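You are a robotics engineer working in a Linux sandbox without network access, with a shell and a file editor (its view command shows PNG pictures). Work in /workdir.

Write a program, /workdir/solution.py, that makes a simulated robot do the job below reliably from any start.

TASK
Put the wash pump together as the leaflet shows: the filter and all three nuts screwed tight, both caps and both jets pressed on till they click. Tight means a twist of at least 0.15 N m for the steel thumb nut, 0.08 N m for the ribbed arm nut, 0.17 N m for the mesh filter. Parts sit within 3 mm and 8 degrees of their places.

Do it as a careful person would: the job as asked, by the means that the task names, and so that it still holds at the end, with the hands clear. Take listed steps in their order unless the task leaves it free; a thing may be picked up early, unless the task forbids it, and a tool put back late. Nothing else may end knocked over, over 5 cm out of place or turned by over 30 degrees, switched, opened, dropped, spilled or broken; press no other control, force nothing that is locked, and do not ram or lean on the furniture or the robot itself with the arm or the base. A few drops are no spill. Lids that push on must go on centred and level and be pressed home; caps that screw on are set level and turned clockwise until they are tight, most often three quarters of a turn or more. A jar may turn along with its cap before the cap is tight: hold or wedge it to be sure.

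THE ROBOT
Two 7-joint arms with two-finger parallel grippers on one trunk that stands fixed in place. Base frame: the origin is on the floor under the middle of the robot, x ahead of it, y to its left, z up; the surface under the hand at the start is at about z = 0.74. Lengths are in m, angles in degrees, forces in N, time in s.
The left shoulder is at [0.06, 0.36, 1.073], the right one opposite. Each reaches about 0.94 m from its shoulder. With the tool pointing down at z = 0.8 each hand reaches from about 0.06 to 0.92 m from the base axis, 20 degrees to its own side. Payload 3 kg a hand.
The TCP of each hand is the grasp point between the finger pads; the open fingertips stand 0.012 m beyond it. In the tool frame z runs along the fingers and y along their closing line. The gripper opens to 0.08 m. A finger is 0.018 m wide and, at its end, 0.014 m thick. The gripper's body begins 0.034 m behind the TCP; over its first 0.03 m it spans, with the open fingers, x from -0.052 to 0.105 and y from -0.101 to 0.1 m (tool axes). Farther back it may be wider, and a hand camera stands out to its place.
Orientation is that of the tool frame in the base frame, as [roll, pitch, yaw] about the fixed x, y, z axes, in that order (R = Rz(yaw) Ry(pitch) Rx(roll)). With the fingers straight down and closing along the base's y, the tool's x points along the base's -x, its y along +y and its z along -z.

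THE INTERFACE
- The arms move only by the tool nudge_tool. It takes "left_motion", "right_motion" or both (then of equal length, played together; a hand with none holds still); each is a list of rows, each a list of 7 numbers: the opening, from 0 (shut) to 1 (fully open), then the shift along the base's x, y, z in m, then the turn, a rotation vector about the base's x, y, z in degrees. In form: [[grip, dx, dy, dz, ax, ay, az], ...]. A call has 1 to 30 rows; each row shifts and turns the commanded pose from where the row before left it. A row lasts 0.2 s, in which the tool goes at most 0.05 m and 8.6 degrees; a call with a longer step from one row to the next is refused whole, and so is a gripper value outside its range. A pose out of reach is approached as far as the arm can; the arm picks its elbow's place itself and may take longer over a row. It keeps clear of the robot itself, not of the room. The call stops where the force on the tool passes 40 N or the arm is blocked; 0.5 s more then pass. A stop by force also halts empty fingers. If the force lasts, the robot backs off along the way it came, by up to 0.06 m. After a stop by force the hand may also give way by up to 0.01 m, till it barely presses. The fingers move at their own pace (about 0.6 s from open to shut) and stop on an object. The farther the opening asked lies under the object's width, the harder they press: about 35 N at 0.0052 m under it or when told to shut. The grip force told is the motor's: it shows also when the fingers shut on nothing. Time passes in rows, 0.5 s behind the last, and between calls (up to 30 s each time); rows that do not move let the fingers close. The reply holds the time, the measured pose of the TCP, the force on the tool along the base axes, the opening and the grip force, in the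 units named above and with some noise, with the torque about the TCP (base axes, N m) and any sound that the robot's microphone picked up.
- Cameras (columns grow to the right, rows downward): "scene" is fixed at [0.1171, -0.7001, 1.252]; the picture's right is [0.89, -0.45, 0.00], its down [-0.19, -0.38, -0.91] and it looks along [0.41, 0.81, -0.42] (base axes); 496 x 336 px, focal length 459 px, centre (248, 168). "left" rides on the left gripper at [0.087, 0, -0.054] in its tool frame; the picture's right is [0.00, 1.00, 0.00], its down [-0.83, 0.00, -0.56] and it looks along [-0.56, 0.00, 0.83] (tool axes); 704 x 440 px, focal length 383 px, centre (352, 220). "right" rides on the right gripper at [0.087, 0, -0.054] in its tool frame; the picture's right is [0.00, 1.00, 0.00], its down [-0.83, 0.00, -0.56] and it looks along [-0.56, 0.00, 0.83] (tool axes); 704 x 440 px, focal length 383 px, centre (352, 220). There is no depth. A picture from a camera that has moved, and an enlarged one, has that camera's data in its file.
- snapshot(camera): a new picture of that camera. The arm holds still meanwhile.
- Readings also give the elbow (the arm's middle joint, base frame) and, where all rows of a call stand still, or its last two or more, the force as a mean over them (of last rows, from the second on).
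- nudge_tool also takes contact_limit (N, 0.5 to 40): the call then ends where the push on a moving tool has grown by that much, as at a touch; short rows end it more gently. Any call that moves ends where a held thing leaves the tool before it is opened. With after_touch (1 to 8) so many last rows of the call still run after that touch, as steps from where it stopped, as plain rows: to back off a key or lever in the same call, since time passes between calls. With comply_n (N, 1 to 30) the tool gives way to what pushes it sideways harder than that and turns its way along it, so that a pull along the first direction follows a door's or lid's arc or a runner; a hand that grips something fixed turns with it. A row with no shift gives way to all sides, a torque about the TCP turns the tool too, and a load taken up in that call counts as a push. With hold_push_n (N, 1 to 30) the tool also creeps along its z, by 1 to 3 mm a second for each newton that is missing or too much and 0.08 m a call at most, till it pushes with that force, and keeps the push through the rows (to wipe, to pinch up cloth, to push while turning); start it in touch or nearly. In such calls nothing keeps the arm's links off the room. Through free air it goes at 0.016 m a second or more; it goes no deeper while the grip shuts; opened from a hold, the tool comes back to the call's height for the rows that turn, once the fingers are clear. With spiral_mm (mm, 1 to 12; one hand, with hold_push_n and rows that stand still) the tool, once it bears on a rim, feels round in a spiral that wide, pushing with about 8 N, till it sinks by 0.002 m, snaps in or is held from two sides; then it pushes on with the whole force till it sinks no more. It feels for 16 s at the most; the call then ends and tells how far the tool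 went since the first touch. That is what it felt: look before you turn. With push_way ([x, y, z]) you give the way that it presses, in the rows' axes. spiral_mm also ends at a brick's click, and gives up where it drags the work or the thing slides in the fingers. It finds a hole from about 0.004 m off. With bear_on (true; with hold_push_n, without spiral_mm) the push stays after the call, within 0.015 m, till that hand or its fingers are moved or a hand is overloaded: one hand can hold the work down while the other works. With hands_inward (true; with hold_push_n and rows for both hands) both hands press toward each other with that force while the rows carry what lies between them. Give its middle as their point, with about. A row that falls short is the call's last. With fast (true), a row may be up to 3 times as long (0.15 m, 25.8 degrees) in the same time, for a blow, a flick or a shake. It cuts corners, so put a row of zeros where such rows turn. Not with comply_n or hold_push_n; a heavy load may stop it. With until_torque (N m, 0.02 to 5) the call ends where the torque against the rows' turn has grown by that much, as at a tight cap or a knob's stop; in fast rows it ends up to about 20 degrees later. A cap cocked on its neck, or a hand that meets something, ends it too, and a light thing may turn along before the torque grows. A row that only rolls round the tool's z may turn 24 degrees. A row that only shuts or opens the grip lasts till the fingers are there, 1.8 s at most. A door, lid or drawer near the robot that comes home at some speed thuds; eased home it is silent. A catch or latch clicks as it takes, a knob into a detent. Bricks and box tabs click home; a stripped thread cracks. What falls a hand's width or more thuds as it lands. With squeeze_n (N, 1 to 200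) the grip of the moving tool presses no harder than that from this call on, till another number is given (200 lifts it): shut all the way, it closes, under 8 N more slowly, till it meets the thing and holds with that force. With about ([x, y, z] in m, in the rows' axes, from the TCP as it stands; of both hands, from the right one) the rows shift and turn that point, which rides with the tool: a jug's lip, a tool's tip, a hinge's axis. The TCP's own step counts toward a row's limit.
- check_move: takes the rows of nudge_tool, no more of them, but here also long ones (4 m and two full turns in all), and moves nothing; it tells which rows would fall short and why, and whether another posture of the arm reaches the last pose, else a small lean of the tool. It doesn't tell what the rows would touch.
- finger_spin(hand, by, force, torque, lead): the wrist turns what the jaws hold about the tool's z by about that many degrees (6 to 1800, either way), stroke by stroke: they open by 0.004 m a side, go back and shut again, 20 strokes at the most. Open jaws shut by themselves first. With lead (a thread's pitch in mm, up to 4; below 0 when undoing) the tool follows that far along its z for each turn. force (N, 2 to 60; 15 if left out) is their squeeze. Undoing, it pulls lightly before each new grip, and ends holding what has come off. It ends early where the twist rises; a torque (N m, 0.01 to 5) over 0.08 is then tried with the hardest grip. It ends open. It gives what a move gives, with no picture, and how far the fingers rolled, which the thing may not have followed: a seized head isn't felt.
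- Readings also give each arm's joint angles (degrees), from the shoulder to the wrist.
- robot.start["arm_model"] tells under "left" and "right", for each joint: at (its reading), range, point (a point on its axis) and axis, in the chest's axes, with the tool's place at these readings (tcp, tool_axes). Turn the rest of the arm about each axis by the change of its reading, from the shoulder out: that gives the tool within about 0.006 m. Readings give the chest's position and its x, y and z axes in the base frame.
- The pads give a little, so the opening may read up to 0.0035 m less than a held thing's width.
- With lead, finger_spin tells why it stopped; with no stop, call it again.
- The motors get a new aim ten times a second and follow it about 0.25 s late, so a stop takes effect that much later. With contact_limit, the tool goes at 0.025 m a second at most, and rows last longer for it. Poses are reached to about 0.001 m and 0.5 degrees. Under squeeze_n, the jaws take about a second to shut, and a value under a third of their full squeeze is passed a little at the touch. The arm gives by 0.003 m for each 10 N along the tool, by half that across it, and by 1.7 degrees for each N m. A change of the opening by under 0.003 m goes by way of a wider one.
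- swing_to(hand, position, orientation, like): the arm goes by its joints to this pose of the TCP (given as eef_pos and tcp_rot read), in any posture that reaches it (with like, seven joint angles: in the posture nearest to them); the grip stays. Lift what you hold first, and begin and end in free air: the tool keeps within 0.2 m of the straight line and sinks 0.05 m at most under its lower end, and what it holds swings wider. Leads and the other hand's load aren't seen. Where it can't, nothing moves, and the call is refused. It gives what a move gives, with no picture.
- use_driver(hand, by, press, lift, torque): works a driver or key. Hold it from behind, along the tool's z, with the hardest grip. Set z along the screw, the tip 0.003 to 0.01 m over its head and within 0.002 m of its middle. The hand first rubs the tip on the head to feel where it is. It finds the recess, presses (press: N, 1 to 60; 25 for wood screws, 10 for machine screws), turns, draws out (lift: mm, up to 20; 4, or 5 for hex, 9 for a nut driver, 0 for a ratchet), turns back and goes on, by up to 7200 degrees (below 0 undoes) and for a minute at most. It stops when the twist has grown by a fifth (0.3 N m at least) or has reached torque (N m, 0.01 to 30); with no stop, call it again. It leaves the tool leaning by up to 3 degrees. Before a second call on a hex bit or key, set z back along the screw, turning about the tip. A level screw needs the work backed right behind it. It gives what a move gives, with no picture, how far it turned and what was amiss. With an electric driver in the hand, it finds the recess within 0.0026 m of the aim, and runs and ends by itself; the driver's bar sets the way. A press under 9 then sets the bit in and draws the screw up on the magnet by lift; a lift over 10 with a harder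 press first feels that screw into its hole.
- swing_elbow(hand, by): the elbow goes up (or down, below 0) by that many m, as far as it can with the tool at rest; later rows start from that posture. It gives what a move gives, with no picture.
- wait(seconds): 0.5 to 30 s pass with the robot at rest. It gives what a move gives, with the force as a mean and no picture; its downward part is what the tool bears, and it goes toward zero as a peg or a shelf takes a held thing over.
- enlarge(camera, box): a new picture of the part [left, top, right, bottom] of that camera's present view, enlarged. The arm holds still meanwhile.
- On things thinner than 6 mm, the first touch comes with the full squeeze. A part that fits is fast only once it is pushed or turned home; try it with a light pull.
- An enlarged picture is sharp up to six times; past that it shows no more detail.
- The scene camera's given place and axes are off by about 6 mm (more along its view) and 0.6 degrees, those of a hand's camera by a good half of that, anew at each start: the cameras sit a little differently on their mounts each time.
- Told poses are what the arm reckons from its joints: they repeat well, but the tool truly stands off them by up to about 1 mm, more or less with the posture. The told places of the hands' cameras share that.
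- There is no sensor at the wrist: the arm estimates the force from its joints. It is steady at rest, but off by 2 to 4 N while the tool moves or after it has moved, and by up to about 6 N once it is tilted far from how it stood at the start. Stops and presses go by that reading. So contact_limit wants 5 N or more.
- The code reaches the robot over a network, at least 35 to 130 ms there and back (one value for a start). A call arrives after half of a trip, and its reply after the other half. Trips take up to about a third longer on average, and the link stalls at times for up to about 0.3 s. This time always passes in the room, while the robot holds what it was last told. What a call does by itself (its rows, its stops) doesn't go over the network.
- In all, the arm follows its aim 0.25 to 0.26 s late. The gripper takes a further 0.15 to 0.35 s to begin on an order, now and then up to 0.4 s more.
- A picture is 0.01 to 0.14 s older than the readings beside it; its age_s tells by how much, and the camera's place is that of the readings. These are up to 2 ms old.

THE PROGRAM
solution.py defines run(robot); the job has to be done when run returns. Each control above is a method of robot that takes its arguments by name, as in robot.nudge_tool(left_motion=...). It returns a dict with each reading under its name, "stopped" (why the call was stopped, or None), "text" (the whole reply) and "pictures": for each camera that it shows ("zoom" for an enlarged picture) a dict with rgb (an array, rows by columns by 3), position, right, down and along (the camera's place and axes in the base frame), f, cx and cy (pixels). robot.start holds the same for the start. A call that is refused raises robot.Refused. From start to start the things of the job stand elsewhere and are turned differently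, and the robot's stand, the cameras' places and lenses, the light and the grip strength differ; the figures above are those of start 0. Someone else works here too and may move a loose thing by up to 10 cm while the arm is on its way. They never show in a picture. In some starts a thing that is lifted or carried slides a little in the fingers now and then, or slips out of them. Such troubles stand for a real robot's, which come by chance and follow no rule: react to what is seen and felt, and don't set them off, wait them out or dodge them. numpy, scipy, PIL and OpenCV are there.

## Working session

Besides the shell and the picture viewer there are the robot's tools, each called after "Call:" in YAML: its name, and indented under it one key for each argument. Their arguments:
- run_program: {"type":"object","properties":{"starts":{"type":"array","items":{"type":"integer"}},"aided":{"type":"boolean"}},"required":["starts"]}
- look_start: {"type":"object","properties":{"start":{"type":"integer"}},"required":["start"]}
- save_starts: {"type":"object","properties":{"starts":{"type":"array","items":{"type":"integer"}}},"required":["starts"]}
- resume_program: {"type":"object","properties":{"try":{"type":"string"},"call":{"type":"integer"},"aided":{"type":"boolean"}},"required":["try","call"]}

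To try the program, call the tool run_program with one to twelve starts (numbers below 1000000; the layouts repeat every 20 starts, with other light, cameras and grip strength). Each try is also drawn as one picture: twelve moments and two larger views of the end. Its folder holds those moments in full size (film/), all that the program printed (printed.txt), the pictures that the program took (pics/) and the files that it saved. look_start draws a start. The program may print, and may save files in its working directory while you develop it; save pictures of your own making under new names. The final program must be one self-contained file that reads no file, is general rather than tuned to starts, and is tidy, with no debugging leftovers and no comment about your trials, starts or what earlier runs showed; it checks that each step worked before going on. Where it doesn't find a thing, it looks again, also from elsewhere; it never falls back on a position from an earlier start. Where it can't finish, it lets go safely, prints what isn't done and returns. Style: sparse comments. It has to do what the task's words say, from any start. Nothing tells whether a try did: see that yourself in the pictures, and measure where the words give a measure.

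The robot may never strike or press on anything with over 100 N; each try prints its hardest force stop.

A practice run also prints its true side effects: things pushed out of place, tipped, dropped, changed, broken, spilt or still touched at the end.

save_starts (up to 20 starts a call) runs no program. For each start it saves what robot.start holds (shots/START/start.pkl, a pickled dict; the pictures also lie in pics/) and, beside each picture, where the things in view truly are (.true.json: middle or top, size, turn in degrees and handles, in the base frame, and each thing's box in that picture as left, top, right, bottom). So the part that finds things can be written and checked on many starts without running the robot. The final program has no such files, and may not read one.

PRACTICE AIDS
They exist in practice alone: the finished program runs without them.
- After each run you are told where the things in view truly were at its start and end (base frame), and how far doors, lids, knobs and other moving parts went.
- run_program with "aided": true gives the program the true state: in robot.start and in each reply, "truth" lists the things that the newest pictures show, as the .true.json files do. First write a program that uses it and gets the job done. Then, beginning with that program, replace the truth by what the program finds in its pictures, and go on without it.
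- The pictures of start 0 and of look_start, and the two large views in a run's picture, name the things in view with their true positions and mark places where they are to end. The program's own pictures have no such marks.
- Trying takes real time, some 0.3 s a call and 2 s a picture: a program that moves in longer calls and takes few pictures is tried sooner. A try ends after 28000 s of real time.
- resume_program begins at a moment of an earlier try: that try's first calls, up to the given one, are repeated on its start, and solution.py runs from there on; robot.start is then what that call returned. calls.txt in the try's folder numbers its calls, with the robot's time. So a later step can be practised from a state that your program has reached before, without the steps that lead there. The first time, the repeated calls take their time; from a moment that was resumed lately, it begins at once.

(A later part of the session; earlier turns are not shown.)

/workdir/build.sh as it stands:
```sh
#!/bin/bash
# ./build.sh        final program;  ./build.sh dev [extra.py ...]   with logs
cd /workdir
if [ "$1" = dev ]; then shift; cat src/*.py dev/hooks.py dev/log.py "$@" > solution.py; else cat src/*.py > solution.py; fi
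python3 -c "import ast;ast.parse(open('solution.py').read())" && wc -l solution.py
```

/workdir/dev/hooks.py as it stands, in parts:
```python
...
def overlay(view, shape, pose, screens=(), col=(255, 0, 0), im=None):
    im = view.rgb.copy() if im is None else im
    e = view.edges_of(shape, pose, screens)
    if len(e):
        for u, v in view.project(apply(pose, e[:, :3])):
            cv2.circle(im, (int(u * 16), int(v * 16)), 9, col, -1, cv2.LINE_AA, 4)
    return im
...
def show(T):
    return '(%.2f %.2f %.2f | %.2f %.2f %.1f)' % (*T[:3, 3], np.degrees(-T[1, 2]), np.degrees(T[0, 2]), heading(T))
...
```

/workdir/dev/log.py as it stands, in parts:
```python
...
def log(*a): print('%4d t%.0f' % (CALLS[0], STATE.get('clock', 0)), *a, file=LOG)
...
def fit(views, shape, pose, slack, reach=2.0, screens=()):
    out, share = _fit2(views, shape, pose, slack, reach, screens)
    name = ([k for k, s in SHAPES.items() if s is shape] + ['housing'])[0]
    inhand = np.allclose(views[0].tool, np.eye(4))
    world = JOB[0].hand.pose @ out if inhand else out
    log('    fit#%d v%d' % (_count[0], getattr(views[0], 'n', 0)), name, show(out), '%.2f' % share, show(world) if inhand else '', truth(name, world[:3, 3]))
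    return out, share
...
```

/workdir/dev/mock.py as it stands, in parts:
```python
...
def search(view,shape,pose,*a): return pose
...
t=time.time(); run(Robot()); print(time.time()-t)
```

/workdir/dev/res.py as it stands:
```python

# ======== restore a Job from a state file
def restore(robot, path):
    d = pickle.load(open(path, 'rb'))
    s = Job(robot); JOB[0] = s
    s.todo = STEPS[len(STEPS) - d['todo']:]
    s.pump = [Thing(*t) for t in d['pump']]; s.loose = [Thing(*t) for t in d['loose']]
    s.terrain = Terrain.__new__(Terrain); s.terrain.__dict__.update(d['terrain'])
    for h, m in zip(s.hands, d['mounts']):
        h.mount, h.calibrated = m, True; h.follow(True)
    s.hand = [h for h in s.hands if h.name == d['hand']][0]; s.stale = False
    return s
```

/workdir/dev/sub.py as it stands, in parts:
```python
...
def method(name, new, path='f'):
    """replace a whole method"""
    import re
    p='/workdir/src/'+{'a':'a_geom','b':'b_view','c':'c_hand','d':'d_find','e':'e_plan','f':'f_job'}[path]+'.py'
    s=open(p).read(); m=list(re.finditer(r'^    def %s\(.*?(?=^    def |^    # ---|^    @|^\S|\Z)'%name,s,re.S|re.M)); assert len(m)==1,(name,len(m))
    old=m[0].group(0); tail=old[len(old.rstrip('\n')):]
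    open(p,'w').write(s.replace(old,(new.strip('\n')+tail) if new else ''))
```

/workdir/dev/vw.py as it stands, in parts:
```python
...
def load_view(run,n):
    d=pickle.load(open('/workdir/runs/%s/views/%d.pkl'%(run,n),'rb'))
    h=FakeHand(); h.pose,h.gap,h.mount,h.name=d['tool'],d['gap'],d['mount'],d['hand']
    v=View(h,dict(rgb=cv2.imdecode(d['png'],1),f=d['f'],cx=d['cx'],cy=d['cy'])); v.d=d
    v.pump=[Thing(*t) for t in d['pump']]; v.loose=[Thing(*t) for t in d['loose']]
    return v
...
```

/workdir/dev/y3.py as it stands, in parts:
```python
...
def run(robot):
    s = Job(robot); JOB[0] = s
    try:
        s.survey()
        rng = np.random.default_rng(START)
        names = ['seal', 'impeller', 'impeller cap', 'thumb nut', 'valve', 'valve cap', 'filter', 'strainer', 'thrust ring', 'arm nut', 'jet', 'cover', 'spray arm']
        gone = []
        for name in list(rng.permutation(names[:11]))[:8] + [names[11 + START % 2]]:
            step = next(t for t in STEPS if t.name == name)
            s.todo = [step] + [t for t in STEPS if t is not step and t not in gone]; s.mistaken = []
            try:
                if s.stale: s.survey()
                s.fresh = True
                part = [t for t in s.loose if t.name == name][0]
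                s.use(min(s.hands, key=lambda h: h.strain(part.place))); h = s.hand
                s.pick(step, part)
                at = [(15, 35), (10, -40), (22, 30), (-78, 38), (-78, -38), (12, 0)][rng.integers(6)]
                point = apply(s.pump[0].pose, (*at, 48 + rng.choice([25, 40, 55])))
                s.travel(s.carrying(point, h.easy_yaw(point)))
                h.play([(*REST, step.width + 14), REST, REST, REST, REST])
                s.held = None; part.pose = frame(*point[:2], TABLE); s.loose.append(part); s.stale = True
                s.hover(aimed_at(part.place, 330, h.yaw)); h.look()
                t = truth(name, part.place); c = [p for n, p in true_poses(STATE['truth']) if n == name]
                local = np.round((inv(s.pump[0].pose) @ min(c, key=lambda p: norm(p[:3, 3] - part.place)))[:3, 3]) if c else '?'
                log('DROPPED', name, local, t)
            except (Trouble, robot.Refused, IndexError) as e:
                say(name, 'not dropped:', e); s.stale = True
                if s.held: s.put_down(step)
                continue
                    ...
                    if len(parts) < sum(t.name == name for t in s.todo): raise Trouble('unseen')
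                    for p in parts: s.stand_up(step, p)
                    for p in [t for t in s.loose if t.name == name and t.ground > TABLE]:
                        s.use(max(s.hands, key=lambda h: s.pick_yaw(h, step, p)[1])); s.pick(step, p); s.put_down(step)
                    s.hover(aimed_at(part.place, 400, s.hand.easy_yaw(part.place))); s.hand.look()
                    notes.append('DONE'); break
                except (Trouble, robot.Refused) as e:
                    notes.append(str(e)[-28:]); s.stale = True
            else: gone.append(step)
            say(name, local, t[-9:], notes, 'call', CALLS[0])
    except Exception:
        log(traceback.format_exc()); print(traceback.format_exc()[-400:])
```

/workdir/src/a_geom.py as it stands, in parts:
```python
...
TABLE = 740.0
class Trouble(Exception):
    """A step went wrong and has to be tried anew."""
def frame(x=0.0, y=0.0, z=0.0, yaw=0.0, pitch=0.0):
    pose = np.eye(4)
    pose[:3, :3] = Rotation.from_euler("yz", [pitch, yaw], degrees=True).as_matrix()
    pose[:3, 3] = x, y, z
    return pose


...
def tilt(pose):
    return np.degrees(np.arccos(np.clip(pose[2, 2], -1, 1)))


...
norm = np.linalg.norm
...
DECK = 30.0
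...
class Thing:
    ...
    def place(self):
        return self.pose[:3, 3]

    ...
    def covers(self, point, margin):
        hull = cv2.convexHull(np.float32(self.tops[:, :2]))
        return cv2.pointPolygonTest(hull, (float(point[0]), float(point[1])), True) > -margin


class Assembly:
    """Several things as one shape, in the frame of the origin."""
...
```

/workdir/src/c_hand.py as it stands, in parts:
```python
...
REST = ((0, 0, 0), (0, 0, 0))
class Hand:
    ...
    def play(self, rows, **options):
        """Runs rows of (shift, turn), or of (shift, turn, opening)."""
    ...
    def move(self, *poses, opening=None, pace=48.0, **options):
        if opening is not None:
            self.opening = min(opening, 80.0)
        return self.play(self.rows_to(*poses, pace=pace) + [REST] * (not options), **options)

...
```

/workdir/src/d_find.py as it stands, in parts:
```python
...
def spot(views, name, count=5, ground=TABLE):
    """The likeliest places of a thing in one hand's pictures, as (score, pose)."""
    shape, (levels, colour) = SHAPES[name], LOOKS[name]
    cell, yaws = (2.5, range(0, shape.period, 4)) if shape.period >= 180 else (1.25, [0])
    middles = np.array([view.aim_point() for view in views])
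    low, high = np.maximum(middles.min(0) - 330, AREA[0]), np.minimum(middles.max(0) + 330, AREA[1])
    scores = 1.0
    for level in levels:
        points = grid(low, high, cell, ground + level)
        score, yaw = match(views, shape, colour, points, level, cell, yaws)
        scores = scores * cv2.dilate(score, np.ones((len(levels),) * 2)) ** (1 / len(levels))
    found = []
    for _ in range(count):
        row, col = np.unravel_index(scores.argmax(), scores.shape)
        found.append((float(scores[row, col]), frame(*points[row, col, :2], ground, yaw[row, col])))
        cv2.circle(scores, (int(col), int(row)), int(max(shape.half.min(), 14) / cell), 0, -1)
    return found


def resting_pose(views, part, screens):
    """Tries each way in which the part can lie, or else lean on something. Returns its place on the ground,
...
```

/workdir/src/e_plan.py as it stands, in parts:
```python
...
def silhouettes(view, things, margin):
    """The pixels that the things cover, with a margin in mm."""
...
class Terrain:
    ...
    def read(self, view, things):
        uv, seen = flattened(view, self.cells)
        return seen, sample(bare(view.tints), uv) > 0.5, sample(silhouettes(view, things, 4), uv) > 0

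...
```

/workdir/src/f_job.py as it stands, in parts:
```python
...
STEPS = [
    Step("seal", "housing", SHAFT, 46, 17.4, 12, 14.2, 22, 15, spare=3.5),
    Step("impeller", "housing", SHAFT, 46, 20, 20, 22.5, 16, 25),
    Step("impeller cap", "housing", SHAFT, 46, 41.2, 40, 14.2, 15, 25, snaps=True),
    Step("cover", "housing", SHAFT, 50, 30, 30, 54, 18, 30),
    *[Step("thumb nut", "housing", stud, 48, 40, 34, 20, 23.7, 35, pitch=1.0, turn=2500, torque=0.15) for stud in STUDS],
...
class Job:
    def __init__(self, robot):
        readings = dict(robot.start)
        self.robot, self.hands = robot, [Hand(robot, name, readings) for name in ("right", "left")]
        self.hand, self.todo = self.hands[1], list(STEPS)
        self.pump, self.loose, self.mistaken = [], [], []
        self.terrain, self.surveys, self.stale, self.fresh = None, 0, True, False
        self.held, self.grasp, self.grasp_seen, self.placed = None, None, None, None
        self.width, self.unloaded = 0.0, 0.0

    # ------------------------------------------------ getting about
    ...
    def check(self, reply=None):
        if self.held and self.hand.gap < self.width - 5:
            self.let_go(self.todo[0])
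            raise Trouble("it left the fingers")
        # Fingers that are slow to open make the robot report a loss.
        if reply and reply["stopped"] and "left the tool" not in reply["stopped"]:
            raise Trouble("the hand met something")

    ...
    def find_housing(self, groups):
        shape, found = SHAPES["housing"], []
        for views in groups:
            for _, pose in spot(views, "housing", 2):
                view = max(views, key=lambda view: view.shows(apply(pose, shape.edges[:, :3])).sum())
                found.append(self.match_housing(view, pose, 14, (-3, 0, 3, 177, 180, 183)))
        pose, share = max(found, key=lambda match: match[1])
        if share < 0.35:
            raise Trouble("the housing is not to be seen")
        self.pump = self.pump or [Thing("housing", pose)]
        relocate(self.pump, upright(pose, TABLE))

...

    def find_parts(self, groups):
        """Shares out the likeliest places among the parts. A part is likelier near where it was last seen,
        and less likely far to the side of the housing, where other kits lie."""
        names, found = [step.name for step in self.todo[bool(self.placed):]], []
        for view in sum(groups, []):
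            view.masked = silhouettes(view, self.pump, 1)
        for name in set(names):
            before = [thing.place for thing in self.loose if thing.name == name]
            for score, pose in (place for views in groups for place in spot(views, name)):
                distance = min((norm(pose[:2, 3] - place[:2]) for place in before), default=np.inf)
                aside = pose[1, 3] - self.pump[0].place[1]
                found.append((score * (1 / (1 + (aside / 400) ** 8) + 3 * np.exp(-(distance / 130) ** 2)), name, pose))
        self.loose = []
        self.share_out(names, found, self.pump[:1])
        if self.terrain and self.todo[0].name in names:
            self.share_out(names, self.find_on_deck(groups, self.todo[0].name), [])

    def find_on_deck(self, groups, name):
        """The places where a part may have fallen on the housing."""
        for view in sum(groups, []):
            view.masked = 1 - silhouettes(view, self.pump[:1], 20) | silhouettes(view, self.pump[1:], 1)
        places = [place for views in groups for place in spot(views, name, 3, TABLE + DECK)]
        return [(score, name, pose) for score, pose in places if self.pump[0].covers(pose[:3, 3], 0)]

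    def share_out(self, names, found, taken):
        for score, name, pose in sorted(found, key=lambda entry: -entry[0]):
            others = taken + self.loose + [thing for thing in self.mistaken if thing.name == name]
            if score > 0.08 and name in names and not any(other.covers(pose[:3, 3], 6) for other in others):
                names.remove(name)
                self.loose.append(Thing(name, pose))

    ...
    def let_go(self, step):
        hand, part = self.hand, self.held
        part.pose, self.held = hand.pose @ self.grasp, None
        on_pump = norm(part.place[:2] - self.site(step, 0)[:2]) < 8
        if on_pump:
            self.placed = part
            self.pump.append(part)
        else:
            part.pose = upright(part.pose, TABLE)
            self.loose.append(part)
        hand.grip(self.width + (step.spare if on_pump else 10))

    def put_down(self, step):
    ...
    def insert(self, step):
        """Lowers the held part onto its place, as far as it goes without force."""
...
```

```bash
cd /workdir && cat > dev/dk2.py <<'EOF'
exec(open('/workdir/dev/vw.py').read())
for run in sys.argv[1:]:
    L = open('/workdir/runs/%s/log.txt' % run).read().split('\n'); name = None
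    for i, l in enumerate(L):
        m = re.search(r'DROPPED ([a-z ]+) (\[.*\]) TRUE\((\S+) (\S+) (\S+) yaw \S+ tilt (\d+)', l)
        if not m: continue
        name, at = m[1], np.array([float(m[3]), float(m[4])])
        ids = []
        for k in L[i:]:
            q = re.search(r'fit#\d+ v(\d+) housing', k)
            if q: ids.append(int(q[1]))
            if 'find_parts' in k: break
        # the drop's own look precedes the six survey views
        n = min(ids)
        while True:
            v = load_view(run, n - 1)
            if abs(v.tool[2, 3] - 1068) > 12 or n <= max(ids) - 5: break
            n -= 1
        V = [load_view(run, k) for k in range(n, n + 6)]
        groups, pump = [V[:3], V[3:]], V[0].pump
        for view in V: view.masked = silhouettes(view, pump, 1)
        mat = sorted([(round(s, 2), int(norm(p[:2, 3] - at))) for g in groups for s, p in spot(g, name) if not pump[0].covers(p[:3, 3], 6)], reverse=True)[:4]
        for view in V: view.masked = 1 - silhouettes(view, pump[:1], 20) | silhouettes(view, pump[1:], 1)
        deck = sorted([(round(s, 2), int(norm(p[:2, 3] - at))) for g in groups for s, p in spot(g, name, 3, TABLE + DECK) if pump[0].covers(p[:3, 3], 0)], reverse=True)[:4]
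        print(run[-3:], n, name, m[2], m[6], 'deck', deck, 'mat', mat, flush=True)
EOF
export OPENBLAS_NUM_THREADS=1; (python3 dev/dk2.py 041_start180 041_start187 > /tmp/a.txt &  python3 dev/dk2.py 041_start183 041_start186 > /tmp/b.txt; wait); cat /tmp/a.txt /tmp/b.txt
```

```text
180 24 jet [ 10. -40.  30.] 0 deck [(0.44, 1), (0.41, 0), (0.01, 12), (0.0, 16)] mat [(0.77, 192), (0.26, 190), (0.04, 243), (0.03, 541)]
180 42 arm nut [11. -0. 30.] 0 deck [(0.6, 0), (0.4, 67), (0.34, 0), (0.32, 58)] mat [(0.19, 367), (0.15, 137), (0.14, 544), (0.14, 451)]
180 82 thrust ring [12. -2. 46.] 0 deck [(0.7, 7), (0.15, 11), (0.03, 4), (0.02, 36)] mat [(0.15, 446), (0.04, 431), (0.01, 221), (0.01, 220)]
180 114 impeller cap [-18. -12.   9.] 90 deck [(0.07, 4), (0.01, 5), (0.0, 110), (0.0, 65)] mat [(0.02, 150), (0.01, 424), (0.01, 412), (0.01, 153)]
180 146 impeller [-79.  36.  30.] 0 deck [(0.39, 0), (0.09, 146), (0.09, 139), (0.09, 120)] mat [(0.32, 343), (0.25, 199), (0.19, 311), (0.18, 202)]
180 184 seal [ 16. -23.  25.] 119 deck [(0.13, 20), (0.13, 19), (0.1, 2), (0.1, 2)] mat [(0.18, 207), (0.09, 202), (0.03, 499), (0.03, 495)]
180 202 valve cap [37. 81. -5.] 133 deck [(0.04, 14), (0.03, 18), (0.01, 46), (0.01, 29)] mat [(0.09, 7), (0.08, 8), (0.05, 327), (0.02, 416)]
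180 240 valve [-79. -39.  30.] 0 deck [(0.18, 0), (0.06, 77), (0.03, 168), (0.03, 153)] mat [(0.08, 348), (0.06, 223), (0.06, 130), (0.05, 219)]
180 260 cover [12. -1. 36.] 1 deck [(0.28, 5), (0.28, 4), (0.08, 39), (0.08, 37)] mat [(0.01, 445), (0.01, 421), (0.01, 416), (0.01, 386)]
187 24 arm nut [  9. -42.  30.] 0 deck [(0.5, 0), (0.41, 0), (0.37, 94), (0.31, 97)] mat [(0.13, 177), (0.12, 309), (0.12, 283), (0.12, 255)]
183 24 arm nut [21. 31. 30.] 0 deck [(0.55, 0), (0.47, 0), (0.24, 82), (0.24, 46)] mat [(0.2, 369), (0.15, 484), (0.14, 337), (0.13, 154)]
183 60 thumb nut [-78.  38.  30.] 0 deck [(0.76, 1), (0.57, 0), (0.23, 102), (0.18, 93)] mat [(1.12, 356), (0.48, 176), (0.45, 235), (0.45, 175)]
183 83 strainer [  1. -28.  22.] 81 deck [(0.15, 59), (0.14, 5), (0.12, 8), (0.09, 65)] mat [(0.23, 385), (0.12, 419), (0.1, 249), (0.06, 110)]
186 24 impeller [-81.  38.  30.] 0 deck [(0.34, 0), (0.25, 0), (0.12, 148), (0.09, 142)] mat [(0.33, 337), (0.3, 315), (0.26, 281), (0.24, 467)]
186 62 filter [-78.  38.  50.] 0 deck [(0.3, 74), (0.22, 49), (0.19, 15), (0.18, 154)] mat [(0.06, 378), (0.04, 363), (0.04, 181), (0.03, 613)]
186 100 seal [-78.  37.  50.] 0 deck [(0.13, 14), (0.09, 10), (0.04, 15), (0.02, 15)] mat [(0.18, 292), (0.14, 292), (0.11, 304), (0.04, 315)]
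186 138 impeller cap [-77. -39.  30.] 0 deck [(0.57, 1), (0.52, 1), (0.0, 108), (0.0, 92)] mat [(0.02, 218), (0.02, 217), (0.01, 408), (0.01, 378)]
186 158 jet [24. -9. 30.] 0 deck [(0.47, 1), (0.01, 118), (0.01, 106), (0.0, 129)] mat [(0.6, 244), (0.03, 651), (0.03, 639), (0.03, 560)]
186 176 arm nut [21. 30. 30.] 0 deck [(0.7, 1), (0.37, 0), (0.27, 40), (0.23, 83)] mat [(0.19, 627), (0.19, 485), (0.15, 188), (0.13, 172)]
186 214 strainer [-77. -38.  30.] 0 deck [(0.49, 0), (0.35, 0), (0.09, 65), (0.07, 164)] mat [(0.16, 309), (0.12, 347), (0.08, 443), (0.07, 92)]
```

```bash
cd /workdir && cat > /tmp/e3.py <<'EOF'
import sys; sys.path.insert(0,'/workdir/dev'); from sub import *
method('find_on_deck', '')
method('share_out', '')
method('find_parts', '''
    def find_parts(self, groups):
        """Shares out the likeliest places among the parts. A part is likelier near where it was last seen,
        and less likely far to the side of the housing, where other kits lie."""
        names, housing, found = [step.name for step in self.todo[bool(self.placed):]], self.pump[0], []
        for score, part in self.candidates(groups, set(names)):
            before = [thing.place for thing in self.loose + self.lost if thing.name == part.name]
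            distance = min((norm(part.place[:2] - place[:2]) for place in before), default=np.inf)
            aside = part.place[1] - housing.place[1]
            found.append((score * (1 / (1 + (aside / 400) ** 8) + 3 * np.exp(-(distance / 130) ** 2)), part))
        self.loose = []
        for score, part in sorted(found, key=lambda entry: -entry[0]):
            others = self.loose + [thing for thing in self.mistaken if thing.name == part.name]
            if score > 0.08 and part.name in names and not any(other.covers(part.place, 6) for other in others):
                names.remove(part.name)
                self.loose.append(part)

    def candidates(self, groups, names):
        """What looks like a part on the mat, or like a lost part on the housing, with its score."""
        housing = self.pump[0]
        for view in sum(groups, []):
            view.masked = silhouettes(view, self.pump, 1)
        for name, views in product(names, groups):
            yield from ((score, part) for score, part in spot(views, name) if not housing.covers(part.place, 6))
        for view in sum(groups, []):
            view.masked = 1 - silhouettes(view, [housing], 20) | silhouettes(view, self.pump[1:], 1)
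        for name, views in product({part.name for part in self.lost}, groups):
            on_deck = spot(views, name, 3, TABLE + DECK)
            yield from ((0.6 * score, part) for score, part in on_deck if housing.covers(part.place, 0))
''')
sub('d', '''found.append((float(scores[row, col]), frame(*points[row, col, :2], ground, yaw[row, col])))''',
         '''found.append((float(scores[row, col]), Thing(name, frame(*points[row, col, :2], ground, yaw[row, col]))))''')
sub('d', 'as (score, pose).', 'as (score, thing).')
sub('f', '''            for _, pose in spot(views, "housing", 2):''', '''            for _, (_, pose) in spot(views, "housing", 2):''')
sub('f', 'self.pump, self.loose, self.mistaken = [], [], []', 'self.pump, self.loose, self.mistaken, self.lost = [], [], [], []')
sub('f', '''            self.let_go(self.todo[0])
            raise Trouble("it left the fingers")''', '''            self.lost.append(self.held)
            self.let_go(self.todo[0])
            raise Trouble("it left the fingers")''')
sub('f', '''            self.loose.append(part)
            self.placed = None
''', '''            self.lost.append(part)
            self.placed = None
''')
sub('f', '''        self.placed = None
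        for hand in self.hands:
            hand.failures.clear()''', '''        self.placed, self.lost = None, []
        for hand in self.hands:
            hand.failures.clear()''')
EOF
python3 /tmp/e3.py; python3 - <<'EOF'
s=open('/workdir/dev/y3.py').read()
s=s.replace("step = next(t for t in STEPS if t.name == name)\n", "step0 = next(t for t in STEPS if t.name == name); step = replace(step0, base='housing', site=(0, 900)); s.lost = []\n")
s=s.replace("if t is not step and t not in gone]","if t is not step0 and t not in gone]").replace("gone.append(step)","gone.append(step0)")
s=s.replace("s.loose.append(part); s.stale = True","s.loose.append(part); s.lost.append(part); s.stale = True")
s=s.replace("at = [(15, 35), (10, -40), (22, 30), (-78, 38), (-78, -38), (12, 0)][rng.integers(6)]","at = spots.pop(0); spots.append(at)")
s=s.replace("gone = []\n","gone = []; spots = [tuple(p) for p in rng.permutation([(18, 35), (10, -42), (-78, 38), (-78, -38)])]\n")
s=s.replace("h.play([(*REST, step.width + 14)","h.move(h.aim @ frame(pitch=rng.choice([0, 25, 40]) * (name not in ('cover', 'spray arm')))); h.play([(*REST, step.width + 14)")
s=s.replace("[:8] + [names","[:6] + [names")
open('/workdir/dev/y3.py','w').write(s)
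EOF
cat > dev/y4.py <<'EOF'

def run(robot):
    s = restore(robot, '/workdir/runs/040_start1020/state_332.pkl')
    part = [t for t in s.loose if t.name == 'filter'][0]; s.loose.remove(part); part.pose = frame(479, -4, TABLE)
    s.hand = s.hands[0]; s.loose.append(part); s.stale = True
    s.todo = s.todo[:1]; s.lost = [part]
    _find = Job.find_parts
    def find_parts(s, g):
        keep = s.todo; s.todo = STEPS[8:]; s.lost = s.lost or [part]; _find(s, g); s.todo = keep
    Job.find_parts = find_parts
    s.run()
EOF
./build.sh dev && python3 dev/mock.py 22 | tail -3; ./build.sh dev dev/res.py dev/y4.py
```

```text
1764 solution.py
ValueError: too many values to unpack (expected 2)

0.04197382926940918
1787 solution.py
```

```bash
cd /workdir && ./build.sh dev >/dev/null; python3 dev/mock.py 22 | tail -12; grep -n "spot" dev/mock.py
```

```text
Traceback (most recent call last):
  File "<string>", line 1762, in run
  File "<string>", line 1636, in run
  File "<string>", line 1629, in run
  File "<string>", line 1736, in do
  File "<string>", line 1594, in do
  File "<string>", line 1716, in g
  File "<string>", line 1023, in survey
  File "<string>", line 1035, in find_housing
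ValueError: too many values to unpack (expected 2)

0.04574465751647949
34:def spot(views,name,count=5): return [(.9,p) for k,p in TRUE if k==name]
```

```bash
cd /workdir && sed -i 's/^def spot(views,name,count=5): return \[(.9,p) for k,p in TRUE if k==name\]/def spot(views,name,count=5,ground=740): return [(.9,Thing(name,p)) for k,p in TRUE if k==name and ground==740]/' dev/mock.py && python3 dev/mock.py 22 | tail -3; ./build.sh dev dev/res.py dev/y4.py
```

```text
The pump is put together.
4.1171112060546875
1787 solution.py
```

Call:
resume_program:
  try: "040_start1020"
  call: 346
  aided: true

```text
start 1020: the program ran to its end; ended at 673 s after 53 calls; force stops 0; side effects: none; picture: runs/042_start1020/film.png
truly, at the start (base frame, m): pump housing middle [0.512, 0.053, 0.764], turned -87.0 degrees; shaft seal middle [0.574, 0.256, 0.744], turned 44.0 degrees; pump impeller middle [0.638, 0.229, 0.75], turned -102.0 degrees; pump cover middle [0.446, 0.29, 0.778], turned -16.0 degrees; thrust ring middle [0.64, 0.317, 0.745], turned 58.0 degrees; spare spray arm middle [0.34, 0.072, 0.749], turned -59.0 degrees; drain valve middle [0.549, 0.181, 0.757], turned 37.0 degrees; coarse strainer middle [0.4, -0.098, 0.759], turned 111.0 degrees; impeller cap middle [0.528, 0.229, 0.745], turned -134.0 degrees; steel thumb nut middle [0.671, -0.217, 0.749], turned -160.0 degrees; steel thumb nut middle [0.624, -0.064, 0.749], turned -11.0 degrees; ribbed arm nut middle [0.402, -0.18, 0.748], turned 88.0 degrees; spray jet middle [0.341, -0.16, 0.746], turned 159.0 degrees; spray jet middle [0.3, -0.062, 0.746], turned -144.0 degrees; valve cap middle [0.631, 0.095, 0.752], turned -177.0 degrees; mesh filter middle [0.491, -0.111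, 0.763], turned -57.0 degrees
truly, at the end (base frame, m): pump housing middle [0.511, 0.051, 0.764], turned -90.0 degrees; pump cover middle [0.501, 0.087, 0.808], turned -90.0 degrees; thrust ring middle [0.64, 0.317, 0.745], turned 58.0 degrees; spare spray arm middle [0.34, 0.072, 0.749], turned -59.0 degrees; coarse strainer middle [0.4, -0.098, 0.759], turned 111.0 degrees; steel thumb nut middle [0.453, 0.086, 0.783], turned 108.0 degrees; steel thumb nut middle [0.549, 0.087, 0.783], turned -82.0 degrees; ribbed arm nut middle [0.402, -0.18, 0.748], turned 88.0 degrees; spray jet middle [0.341, -0.16, 0.746], turned 159.0 degrees; spray jet middle [0.3, -0.062, 0.746], turned -144.0 degrees; valve cap middle [0.543, -0.01, 0.782], turned 108.0 degrees; mesh filter middle [0.477, -0.004, 0.773], turned -115.0 degrees; knurled bonnet nut middle [0.425, 0.475, 0.747], turned -90.0 degrees; rubber seat middle [0.35, 0.475, 0.745], turned -90.0 degrees; red cartridge middle [0.42, 0.41, 0.763], turned -90.0 degrees; ribbed spout cap middle [0.44, 0.58, 0.751], turned -90.0 degrees
The pump is put together.
```

```bash
cd /workdir && ./build.sh dev dev/y3.py
```

```text
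1813 solution.py
```

Call:
run_program:
  starts: [181,185,189,190]
  aided: true

```text
start 181: the program ran to its end; ended at 1148 s after 563 calls; force stops 0; side effects: none; picture: runs/043_start181/film.png
truly, at the start (base frame, m): pump housing middle [0.566, -0.104, 0.764], turned -78.0 degrees; shaft seal middle [0.418, 0.201, 0.744], turned -108.0 degrees; pump impeller middle [0.475, 0.063, 0.75], turned -22.0 degrees; pump cover middle [0.553, 0.181, 0.778], turned 138.0 degrees; thrust ring middle [0.331, -0.284, 0.745], turned 134.0 degrees; spare spray arm middle [0.29, 0.182, 0.749], turned -99.0 degrees; drain valve middle [0.614, -0.239, 0.757], turned 147.0 degrees; coarse strainer middle [0.48, -0.321, 0.759], turned 125.0 degrees; impeller cap middle [0.354, -0.034, 0.745], turned -98.0 degrees; steel thumb nut middle [0.409, -0.258, 0.749], turned -118.0 degrees; steel thumb nut middle [0.418, -0.05, 0.749], turned 36.0 degrees; ribbed arm nut middle [0.383, 0.035, 0.748], turned 106.0 degrees; spray jet middle [0.276, -0.183, 0.746], turned 153.0 degrees; spray jet middle [0.576, -0.286, 0.746], turned 123.0 degrees; valve cap middle [0.366, -0.186, 0.752], turned 50.0 degrees; mesh filter middle [0.614, 0.05, 0.763], turned 90.0 degrees
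truly, at the end (base frame, m): pump housing middle [0.566, -0.104, 0.764], turned -78.0 degrees; shaft seal middle [0.448, 0.16, 0.744], turned -133.0 degrees; pump impeller middle [0.555, 0.067, 0.75], turned 62.0 degrees; pump cover middle [0.553, 0.181, 0.778], turned 138.0 degrees; thrust ring middle [0.331, -0.284, 0.745], turned 134.0 degrees; spare spray arm middle [0.336, 0.149, 0.749], turned -52.0 degrees; drain valve middle [0.614, -0.239, 0.757], turned 147.0 degrees; coarse strainer middle [0.48, -0.321, 0.759], turned 125.0 degrees; impeller cap middle [0.365, -0.114, 0.745], turned -17.0 degrees; steel thumb nut middle [0.331, -0.046, 0.749], turned 125.0 degrees; steel thumb nut middle [0.418, -0.05, 0.749], turned 36.0 degrees; ribbed arm nut middle [0.383, 0.035, 0.748], turned 106.0 degrees; spray jet middle [0.276, -0.183, 0.746], turned 153.0 degrees; spray jet middle [0.576, -0.286, 0.746], turned 123.0 degrees; valve cap middle [0.444, -0.224, 0.752], turned -16.0 degrees; mesh filter middle [0.648, 0.128, 0.763], turned 79.0 degrees
impeller cap [-45. -50.  30.] tilt 180) ['DONE'] call 134
seal [-87.  39.  30.] 3 tilt 0) ['DONE'] call 187
thumb nut [ 12. -44.  25.]  tilt 58) ['DONE'] call 267
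valve cap [39. 20. 30.] 7 tilt 0) ['DONE'] call 320
filter [-152.  142.   -7.]  tilt 90) ['is not where it seemed to be', 'is not where it seemed to be', ' did not close on the filter'] call 404
impeller [-170.   36.    0.] tilt 180) ['is not where it seemed to be', 'is not where it seemed to be', 'is not where it seemed to be'] call 495
spray arm [  8. -47.  30.] 6 tilt 0) ['DONE'] call 563

start 185: the program ran to its end; ended at 676 s after 379 calls; force stops 0; side effects: washpump arm is still touched; picture: runs/043_start185/film.png
truly, at the start (base frame, m): pump housing middle [0.579, -0.022, 0.764], turned -92.0 degrees; shaft seal middle [0.439, 0.053, 0.744], turned 175.0 degrees; pump impeller middle [0.338, 0.034, 0.75], turned -166.0 degrees; pump cover middle [0.667, 0.237, 0.778], turned 20.0 degrees; thrust ring middle [0.489, 0.236, 0.745], turned -87.0 degrees; spare spray arm middle [0.386, -0.083, 0.749], turned -32.0 degrees; drain valve middle [0.565, 0.106, 0.757], turned 101.0 degrees; coarse strainer middle [0.582, -0.276, 0.759], turned -113.0 degrees; impeller cap middle [0.684, -0.101, 0.745], turned 90.0 degrees; steel thumb nut middle [0.429, -0.311, 0.749], turned 92.0 degrees; steel thumb nut middle [0.65, -0.306, 0.749], turned -58.0 degrees; ribbed arm nut middle [0.41, 0.103, 0.748], turned -159.0 degrees; spray jet middle [0.602, -0.167, 0.746], turned -167.0 degrees; spray jet middle [0.534, -0.147, 0.746], turned -131.0 degrees; valve cap middle [0.664, -0.159, 0.752], turned -175.0 degrees; mesh filter middle [0.361, -0.267, 0.763], turned -92.0 degrees
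truly, at the end (base frame, m): pump housing middle [0.579, -0.022, 0.764], turned -92.0 degrees; shaft seal middle [0.439, 0.053, 0.744], turned 175.0 degrees; pump impeller middle [0.338, 0.034, 0.75], turned -166.0 degrees; pump cover middle [0.667, 0.237, 0.778], turned 20.0 degrees; thrust ring middle [0.345, 0.127, 0.745], turned -108.0 degrees; spare spray arm middle [0.386, -0.082, 0.748], turned -33.0 degrees; drain valve middle [0.565, 0.106, 0.757], turned 101.0 degrees; coarse strainer middle [0.418, 0.19, 0.759], turned -76.0 degrees; impeller cap middle [0.684, -0.101, 0.745], turned 90.0 degrees; steel thumb nut middle [0.429, -0.311, 0.749], turned 92.0 degrees; steel thumb nut middle [0.505, 0.152, 0.749], turned 136.0 degrees; ribbed arm nut middle [0.352, 0.261, 0.748], turned -140.0 degrees; spray jet middle [0.602, -0.167, 0.746], turned -167.0 degrees; spray jet middle [0.448, -0.22, 0.746], turned -141.0 degrees; valve cap middle [0.361, -0.168, 0.752], turned -152.0 degrees; mesh filter middle [0.361, -0.267, 0.763], turned -92.0 degrees
jet [18. 33. 30.] 0 tilt 0) ['DONE'] call 98
strainer [-53. -32.  23.]  tilt 30) ['DONE'] call 152
valve cap [-78.  37.  30.] 1 tilt 0) ['DONE'] call 205
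arm nut [-14. -45.  30.] 2 tilt 0) ['DONE'] call 256
thumb nut [19. 34. 30.] 8 tilt 0) ['DONE'] call 319
thrust ring [-79. -39.  30.] 2 tilt 0) ['DONE'] call 372
spray arm not dropped: the hand met something

start 189: the program ran to its end; ended at 996 s after 542 calls; force stops 0; side effects: none; picture: runs/043_start189/film.png
truly, at the start (base frame, m): pump housing middle [0.537, 0.059, 0.764], turned -94.0 degrees; shaft seal middle [0.394, 0.333, 0.744], turned -83.0 degrees; pump impeller middle [0.299, 0.004, 0.75], turned 54.0 degrees; pump cover middle [0.62, 0.311, 0.778], turned -107.0 degrees; thrust ring middle [0.477, 0.264, 0.745], turned -137.0 degrees; spare spray arm middle [0.336, 0.163, 0.749], turned -61.0 degrees; drain valve middle [0.518, 0.215, 0.757], turned -50.0 degrees; coarse strainer middle [0.66, -0.106, 0.759], turned -98.0 degrees; impeller cap middle [0.45, 0.197, 0.745], turned -162.0 degrees; steel thumb nut middle [0.408, -0.149, 0.749], turned 131.0 degrees; steel thumb nut middle [0.384, -0.202, 0.749], turned -94.0 degrees; ribbed arm nut middle [0.351, -0.113, 0.748], turned -104.0 degrees; spray jet middle [0.303, -0.073, 0.746], turned 20.0 degrees; spray jet middle [0.75, -0.134, 0.746], turned 19.0 degrees; valve cap middle [0.678, 0.044, 0.752], turned -51.0 degrees; mesh filter middle [0.52, -0.139, 0.763], turned -106.0 degrees
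truly, at the end (base frame, m): pump housing middle [0.538, 0.055, 0.764], turned -93.0 degrees; shaft seal middle [0.297, -0.175, 0.744], turned -149.0 degrees; pump impeller middle [0.299, 0.004, 0.75], turned 54.0 degrees; pump cover middle [0.62, 0.311, 0.778], turned -107.0 degrees; thrust ring middle [0.477, 0.264, 0.745], turned -137.0 degrees; spare spray arm middle [0.385, 0.144, 0.749], turned -67.0 degrees; drain valve middle [0.527, 0.103, 0.759], turned 107.0 degrees; coarse strainer middle [0.66, -0.106, 0.759], turned -98.0 degrees; impeller cap middle [0.348, -0.123, 0.745], turned 33.0 degrees; steel thumb nut middle [0.408, -0.149, 0.749], turned 131.0 degrees; steel thumb nut middle [0.392, 0.245, 0.749], turned 72.0 degrees; ribbed arm nut middle [0.396, -0.064, 0.748], turned -128.0 degrees; spray jet middle [0.303, -0.073, 0.746], turned 20.0 degrees; spray jet middle [0.75, -0.134, 0.746], turned 19.0 degrees; valve cap middle [0.301, 0.086, 0.752], turned 153.0 degrees; mesh filter middle [0.52, -0.139, 0.763], turned -106.0 degrees
arm nut [-78.  38.  30.] 0 tilt 0) ['DONE'] call 92
thumb nut [-78. -38.  30.] 5 tilt 0) ['DONE'] call 155
valve [-49.  -3.   6.]  tilt 98) ['is not where it seemed to be', 'unseen', 'is not where it seemed to be'] call 221
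impeller cap [-27. -49.  30.] tilt 180) ['DONE'] call 346
valve cap [-181.   28.    0.] tilt 180) ['DONE'] call 437
seal [-94. -40.  30.] 7 tilt 0) ['DONE'] call 491
spray arm [13. 51. 30.] 5 tilt 0) ['DONE'] call 542

start 190: the program ran to its end; ended at 715 s after 423 calls; force stops 0; side effects: none; picture: runs/043_start190/film.png
truly, at the start (base frame, m): pump housing middle [0.56, -0.029, 0.764], turned -78.0 degrees; shaft seal middle [0.377, 0.21, 0.744], turned -31.0 degrees; pump impeller middle [0.344, 0.113, 0.75], turned 6.0 degrees; pump cover middle [0.633, 0.193, 0.778], turned 5.0 degrees; thrust ring middle [0.475, 0.318, 0.745], turned -138.0 degrees; spare spray arm middle [0.353, -0.044, 0.749], turned -86.0 degrees; drain valve middle [0.535, 0.192, 0.757], turned 55.0 degrees; coarse strainer middle [0.546, -0.197, 0.759], turned -25.0 degrees; impeller cap middle [0.411, 0.102, 0.745], turned -177.0 degrees; steel thumb nut middle [0.42, -0.204, 0.749], turned 156.0 degrees; steel thumb nut middle [0.45, -0.262, 0.749], turned 155.0 degrees; ribbed arm nut middle [0.277, -0.03, 0.748], turned -123.0 degrees; spray jet middle [0.273, 0.075, 0.746], turned -6.0 degrees; spray jet middle [0.401, -0.143, 0.746], turned -76.0 degrees; valve cap middle [0.659, -0.203, 0.752], turned 132.0 degrees; mesh filter middle [0.277, -0.106, 0.763], turned 153.0 degrees
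truly, at the end (base frame, m): pump housing middle [0.56, -0.029, 0.764], turned -78.0 degrees; shaft seal middle [0.377, 0.21, 0.744], turned -31.0 degrees; pump impeller middle [0.316, 0.284, 0.75], turned 31.0 degrees; pump cover middle [0.304, 0.156, 0.778], turned 7.0 degrees; thrust ring middle [0.532, 0.136, 0.745], turned 75.0 degrees; spare spray arm middle [0.353, -0.044, 0.749], turned -86.0 degrees; drain valve middle [0.432, -0.075, 0.757], turned 24.0 degrees; coarse strainer middle [0.546, -0.197, 0.759], turned -25.0 degrees; impeller cap middle [0.522, 0.266, 0.745], turned 156.0 degrees; steel thumb nut middle [0.42, -0.204, 0.749], turned 156.0 degrees; steel thumb nut middle [0.45, -0.262, 0.749], turned 155.0 degrees; ribbed arm nut middle [0.451, 0.172, 0.748], turned -158.0 degrees; spray jet middle [0.273, 0.075, 0.746], turned -6.0 degrees; spray jet middle [0.401, -0.143, 0.746], turned -76.0 degrees; valve cap middle [0.659, -0.203, 0.752], turned 132.0 degrees; mesh filter middle [0.307, -0.212, 0.763], turned 134.0 degrees
arm nut [-78.  37.  30.] 1 tilt 0) ['DONE'] call 90
valve [-79. -37.  30.] 8 tilt 0) ['DONE'] call 142
thrust ring [ 9. 36. 30.] 0 tilt 0) ['DONE'] call 193
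filter [ 39. -55.  30.] 5 tilt 0) ['DONE'] call 246
impeller [-80.  37.  30.] 6 tilt 0) ['DONE'] call 300
impeller cap [-195.  -58.   -3.]  tilt 90) ['DONE'] call 372
cover [15. 31. 30.] 6 tilt 0) ['DONE'] call 423
```

```bash
cd /workdir && awk '/DROPPED filter/{f=1} /DROPPED spray/{f=0} f&&/DROPPED|locate|resting|  rest |shift|bench|!|stopped|found (filter|impeller) \(|squeeze/{print}' runs/043_start181/log.txt | cut -c1-200; tail -14 runs/043_start185/log.txt | cut -c1-220
```

```text
 336 t610 DROPPED filter [-152.  142.   -7.] TRUE(663 72 733 yaw 5 tilt 90)
 349 t626   found impeller (463.75 76.54 740.00 | -0.00 0.00 0.0)
 349 t626   found filter (541.25 -87.21 770.00 | -0.00 0.00 0.0)
 349 t626 locate filter
 355 t651   resting v120 share 0.25
 355 t651   rest None (541.25 -87.21 770.00 | -0.00 0.00 0.0) TRUE(663 72 733 yaw 5 tilt 90)
 355 t651   ! stand_up Trouble('the filter is not where it seemed to be')
 368 t683   found impeller (463.75 77.40 740.00 | -0.00 0.00 0.0)
 368 t683   found filter (541.25 -38.83 770.00 | -0.00 0.00 0.0)
 369 t699 locate filter
 376 t712   resting v129 share 0.23
 376 t712   rest None (541.25 -38.83 770.00 | -0.00 0.00 0.0) TRUE(663 72 733 yaw 5 tilt 90)
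 376 t712   ! stand_up Trouble('the filter is not where it seemed to be')
 389 t745   found impeller (463.75 76.72 740.00 | -0.00 0.00 0.0)
 389 t745   found filter (661.25 71.72 740.00 | -0.00 0.00 0.0)
 389 t745 locate filter
 397 t775   resting v138 share 0.63
 397 t775   rest 90 (663.43 72.26 740.00 | 0.00 0.00 -84.2) TRUE(663 72 733 yaw 5 tilt 90)
 397 t775 bench filter
 397 t775   bench (376.00 116.00 740.00 | 0.00 0.00 -127.7)
 397 t775 shift filter filter    
 403 t787     l nudge 1 {'squeeze_n': 20} (663.80 72.50 772.90 | 0.08 0.21 5.6) gap 29.2/19 [0.0, -0.7, 2.1] [0.32, -0.24, -0.1]  
 404 t788   ! shift Trouble('the fingers did not close on the filter')
 404 t788   ! stand_up Trouble('the fingers did not close on the filter')
 418 t805   found impeller (463.75 77.31 740.00 | -0.00 0.00 0.0)
 426 t829     l nudge 1 {'squeeze_n': 25} (463.40 77.00 762.30 | 0.12 -0.08 -79.8) gap 14.9/23 [0.5, 0.7, 2.1] [-0.04, -0.1, -0.02]  
 433 t838 DROPPED impeller [-170.   36.    0.] TRUE(555 67 740 yaw 62 tilt 180)
 446 t854   found impeller (557.50 77.62 740.00 | -0.00 0.00 0.0)
 447 t871 locate impeller
 453 t885   resting v158 share 0.40
 453 t885   rest None (557.50 77.62 740.00 | -0.00 0.00 0.0) TRUE(555 67 740 yaw 62 tilt 180)
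 453 t885   ! stand_up Trouble('the impeller is not where it seemed to be')
 466 t906   found impeller (507.50 293.20 740.00 | -0.00 0.00 0.0)
 467 t925 locate impeller
 473 t939   resting v167 share 0.40
 473 t939   rest None (507.50 293.20 740.00 | -0.00 0.00 0.0) TRUE(555 67 740 yaw 62 tilt 180)
 473 t939   ! stand_up Trouble('the impeller is not where it seemed to be')
 487 t972   found impeller (597.50 313.20 740.00 | -0.00 0.00 0.0)
 488 t988 locate impeller
 495 t1002   resting v176 share 0.31
 495 t1002   rest None (597.50 313.20 740.00 | -0.00 0.00 0.0) TRUE(555 67 740 yaw 62 tilt 180)
 495 t1002   ! stand_up Trouble('the impeller is not where it seemed to be')
 517 t1061     l nudge 1 {'squeeze_n': 30} (289.60 182.80 753.80 | -0.09 -0.11 -82.6) gap 33.2/27 [-1.5, -0.5, 2.2] [0.11, -0.32, 0.07]  
 369 t661     l nudge 1  (344.60 126.70 754.10 | -0.09 -0.11 -84.1) gap 40.0/0 [2.1, 0.7, -1.2] [-0.03, 0.13, 0.02]  
 370 t662     l nudge 3  (344.30 127.40 810.80 | -0.19 -0.12 -84.1) gap 40.0/0 [0.8, 1.9, -0.8] [-0.2, 0.1, 0.04]  
 371 t664     l nudge 7  (503.80 193.70 1016.80 | 0.02 -0.10 -77.9) gap 80.0/0 [0.6, 1.7, -1.7] [-0.22, -0.03, 0.12]  
 372 t664 thrust ring [-79. -39.  30.] 2 tilt 0) ['DONE'] call 372
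 373 t667     l nudge 11  (379.40 499.20 1059.80 | -0.10 0.10 0.2) gap 80.0/0 [0.6, 0.3, -0.5] [0.05, 0.04, 0.03]  
 373 t667 pick spray arm spray arm
 374 t671     r nudge 12  (384.20 -83.10 1043.50 | 0.18 -0.21 85.7) gap 46.0/0 [0.7, -0.3, 0.3] [0.11, 0.25, -0.29]  
 375 t672     r nudge 5  (384.50 -82.50 858.60 | 0.00 0.00 85.7) gap 46.0/0 [1.7, 1.0, 1.4] [-0.09, 0.31, -0.17]  
 376 t672     fit#169 v143 spray arm (386.18 -82.63 739.60 | 0.01 0.00 147.6) 0.92  TRUE(386 -83 740 yaw -32 tilt 0)
 377 t674     r nudge 3  (385.70 -83.20 788.30 | -0.19 0.12 85.1) gap 46.0/0 [1.0, -0.3, 1.3] [0.09, 0.18, -0.11]  
 378 t674     fit#170 v144 spray arm (385.96 -82.81 739.57 | 0.02 0.02 147.6) 0.79  TRUE(386 -83 740 yaw -32 tilt 0)
 379 t676     r nudge 1 {'contact_limit': 10} (386.70 -83.70 762.30 | -0.19 0.12 85.1) gap 46.0/0 [0.5, 0.6, 2.7] [0.02, 0.2, -0.15] stopped in row 1 (right hand): the force on the tool changed by as much as was asked; t
 379 t676   ! pick Trouble('the hand met something')
 379 t676 spray arm not dropped: the hand met something
```

```bash
cd /workdir && cat > dev/sh.py <<'EOF'
# sh.py run out n1 n2 ... : montage of saved views (upright)
exec(open('/workdir/dev/vw.py').read())
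ims=[np.ascontiguousarray(load_view(sys.argv[1],int(n)).rgb[::-1,::-1,::-1]) for n in sys.argv[3:]]
ims=[cv2.resize(i,(528,330),interpolation=cv2.INTER_AREA) for i in ims]
while len(ims)%3: ims.append(ims[0]*0)
cv2.imwrite(sys.argv[2],np.vstack([np.hstack(ims[k:k+3]) for k in range(0,len(ims),3)]))
EOF
python3 dev/sh.py 043_start181 /tmp/m.png 136 137 138 156 157 158; sed -n '/397 t775 shift/,/404 t788/p' runs/043_start181/log.txt | cut -c1-200
```

```text
 397 t775 shift filter filter    
 398 t779     l nudge 7  (663.80 71.90 830.80 | -0.07 -0.31 5.6) gap 55.4/0 [-0.2, -1.4, 1.8] [0.04, -0.19, -0.02]  
 399 t780     l nudge 1 {'contact_limit': 15} (663.80 71.60 823.30 | -0.08 -0.21 5.6) gap 55.4/0 [0.0, -0.8, 0.8] [0.1, -0.16, 0.13]  
 400 t781     l nudge 2  (663.80 71.60 823.60 | -0.07 -0.31 5.6) gap 55.4/0 [-0.1, -0.7, 0.8] [0.04, -0.12, 0.1]  
 401 t784     l nudge 1 {'contact_limit': 12} (663.50 72.10 778.60 | 0.08 0.21 5.6) gap 55.4/0 [-0.6, -0.4, 2.1] [0.21, -0.27, 0.15]  
 402 t785     l nudge 3 {'contact_limit': 6} (663.80 72.60 772.80 | 0.08 0.21 5.6) gap 55.4/0 [-0.1, -0.8, 2.4] [0.26, -0.16, 0.02]  
 403 t787     l nudge 1 {'squeeze_n': 20} (663.80 72.50 772.90 | 0.08 0.21 5.6) gap 29.2/19 [0.0, -0.7, 2.1] [0.32, -0.24, -0.1]  
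 404 t788     l nudge 1  (663.80 72.40 772.90 | 0.08 0.21 5.6) gap 56.1/0 [0.2, -0.8, 1.9] [0.32, -0.24, -0.11]  
```

View /tmp/m.png

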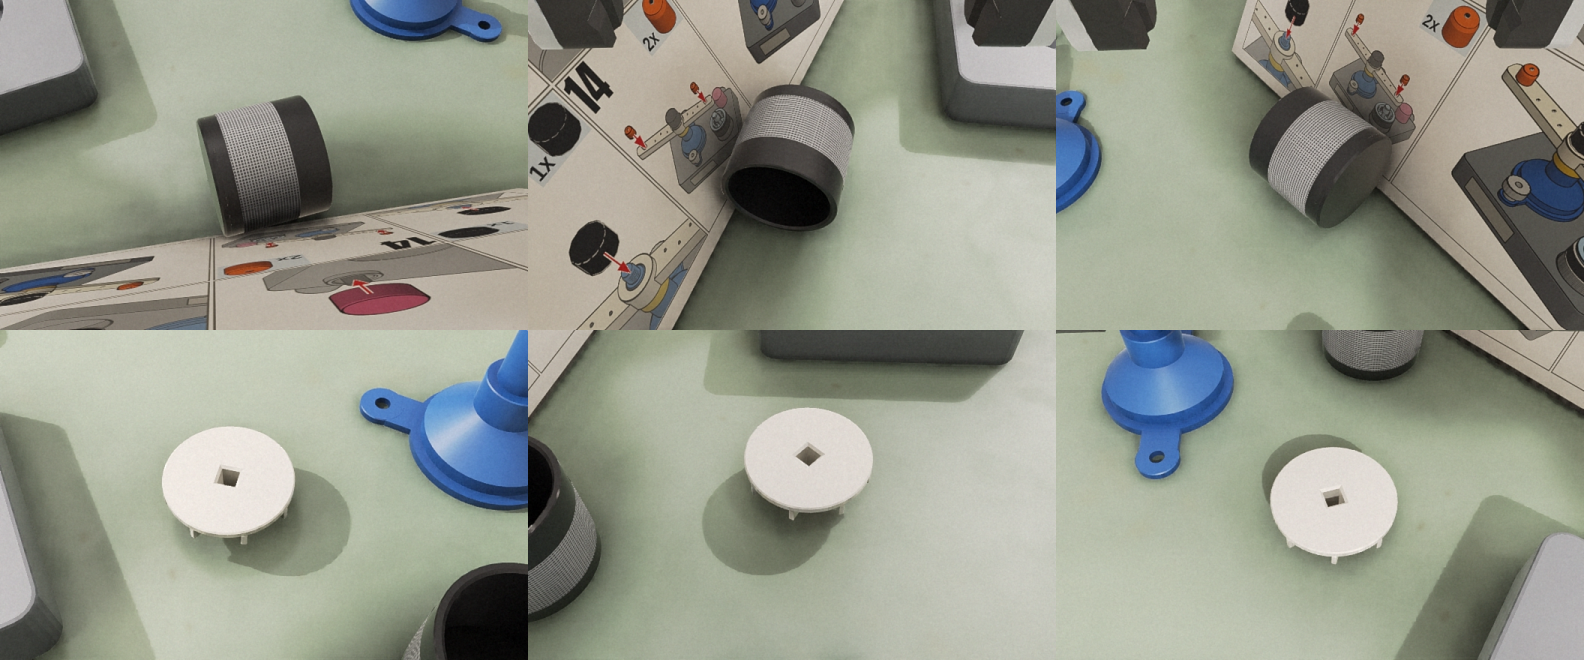

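```bash
cd /workdir && cat > /tmp/t.py <<'EOF'
exec(open('/workdir/dev/vw.py').read())
V=[load_view('043_start181',n) for n in (156,157,158)]
part=Thing('impeller',frame(557.5,77.6,740))
print([round(tilt(r)) for r in part.shape.rests])
scr=[t for t in V[0].pump+V[0].loose if t.name!='impeller' and norm(t.place-part.place)<160]
print([(t.name,np.round(t.place)) for t in scr])
p,rest,share=resting_pose(V,part,scr); print(show(p),tilt(rest),share)
rest=[r for r in part.shape.rests if tilt(r)>170][0]
sh=Assembly([(part.shape,rest)],frame())
p,s=fit(V,sh,frame(555,67,740),(3,3,.7,2,2,8),2.5,scr); print(show(p),s)
cv2.imwrite('/tmp/m.png',np.hstack([overlay(v,sh,p,scr)[::-1,::-1,::-1][60:330,180:500] for v in V]))
EOF
python3 /tmp/t.py
```

```text
[0, 180, 146, 93]
[('seal', array([448., 160., 740.])), ('cover', array([552., 180., 740.]))]
(554.90 66.34 740.00 | -0.00 0.00 61.5) 0.0 0.40499306518723993
(554.94 66.36 739.53 | -0.15 0.10 -0.8) 0.7572559366754618
```

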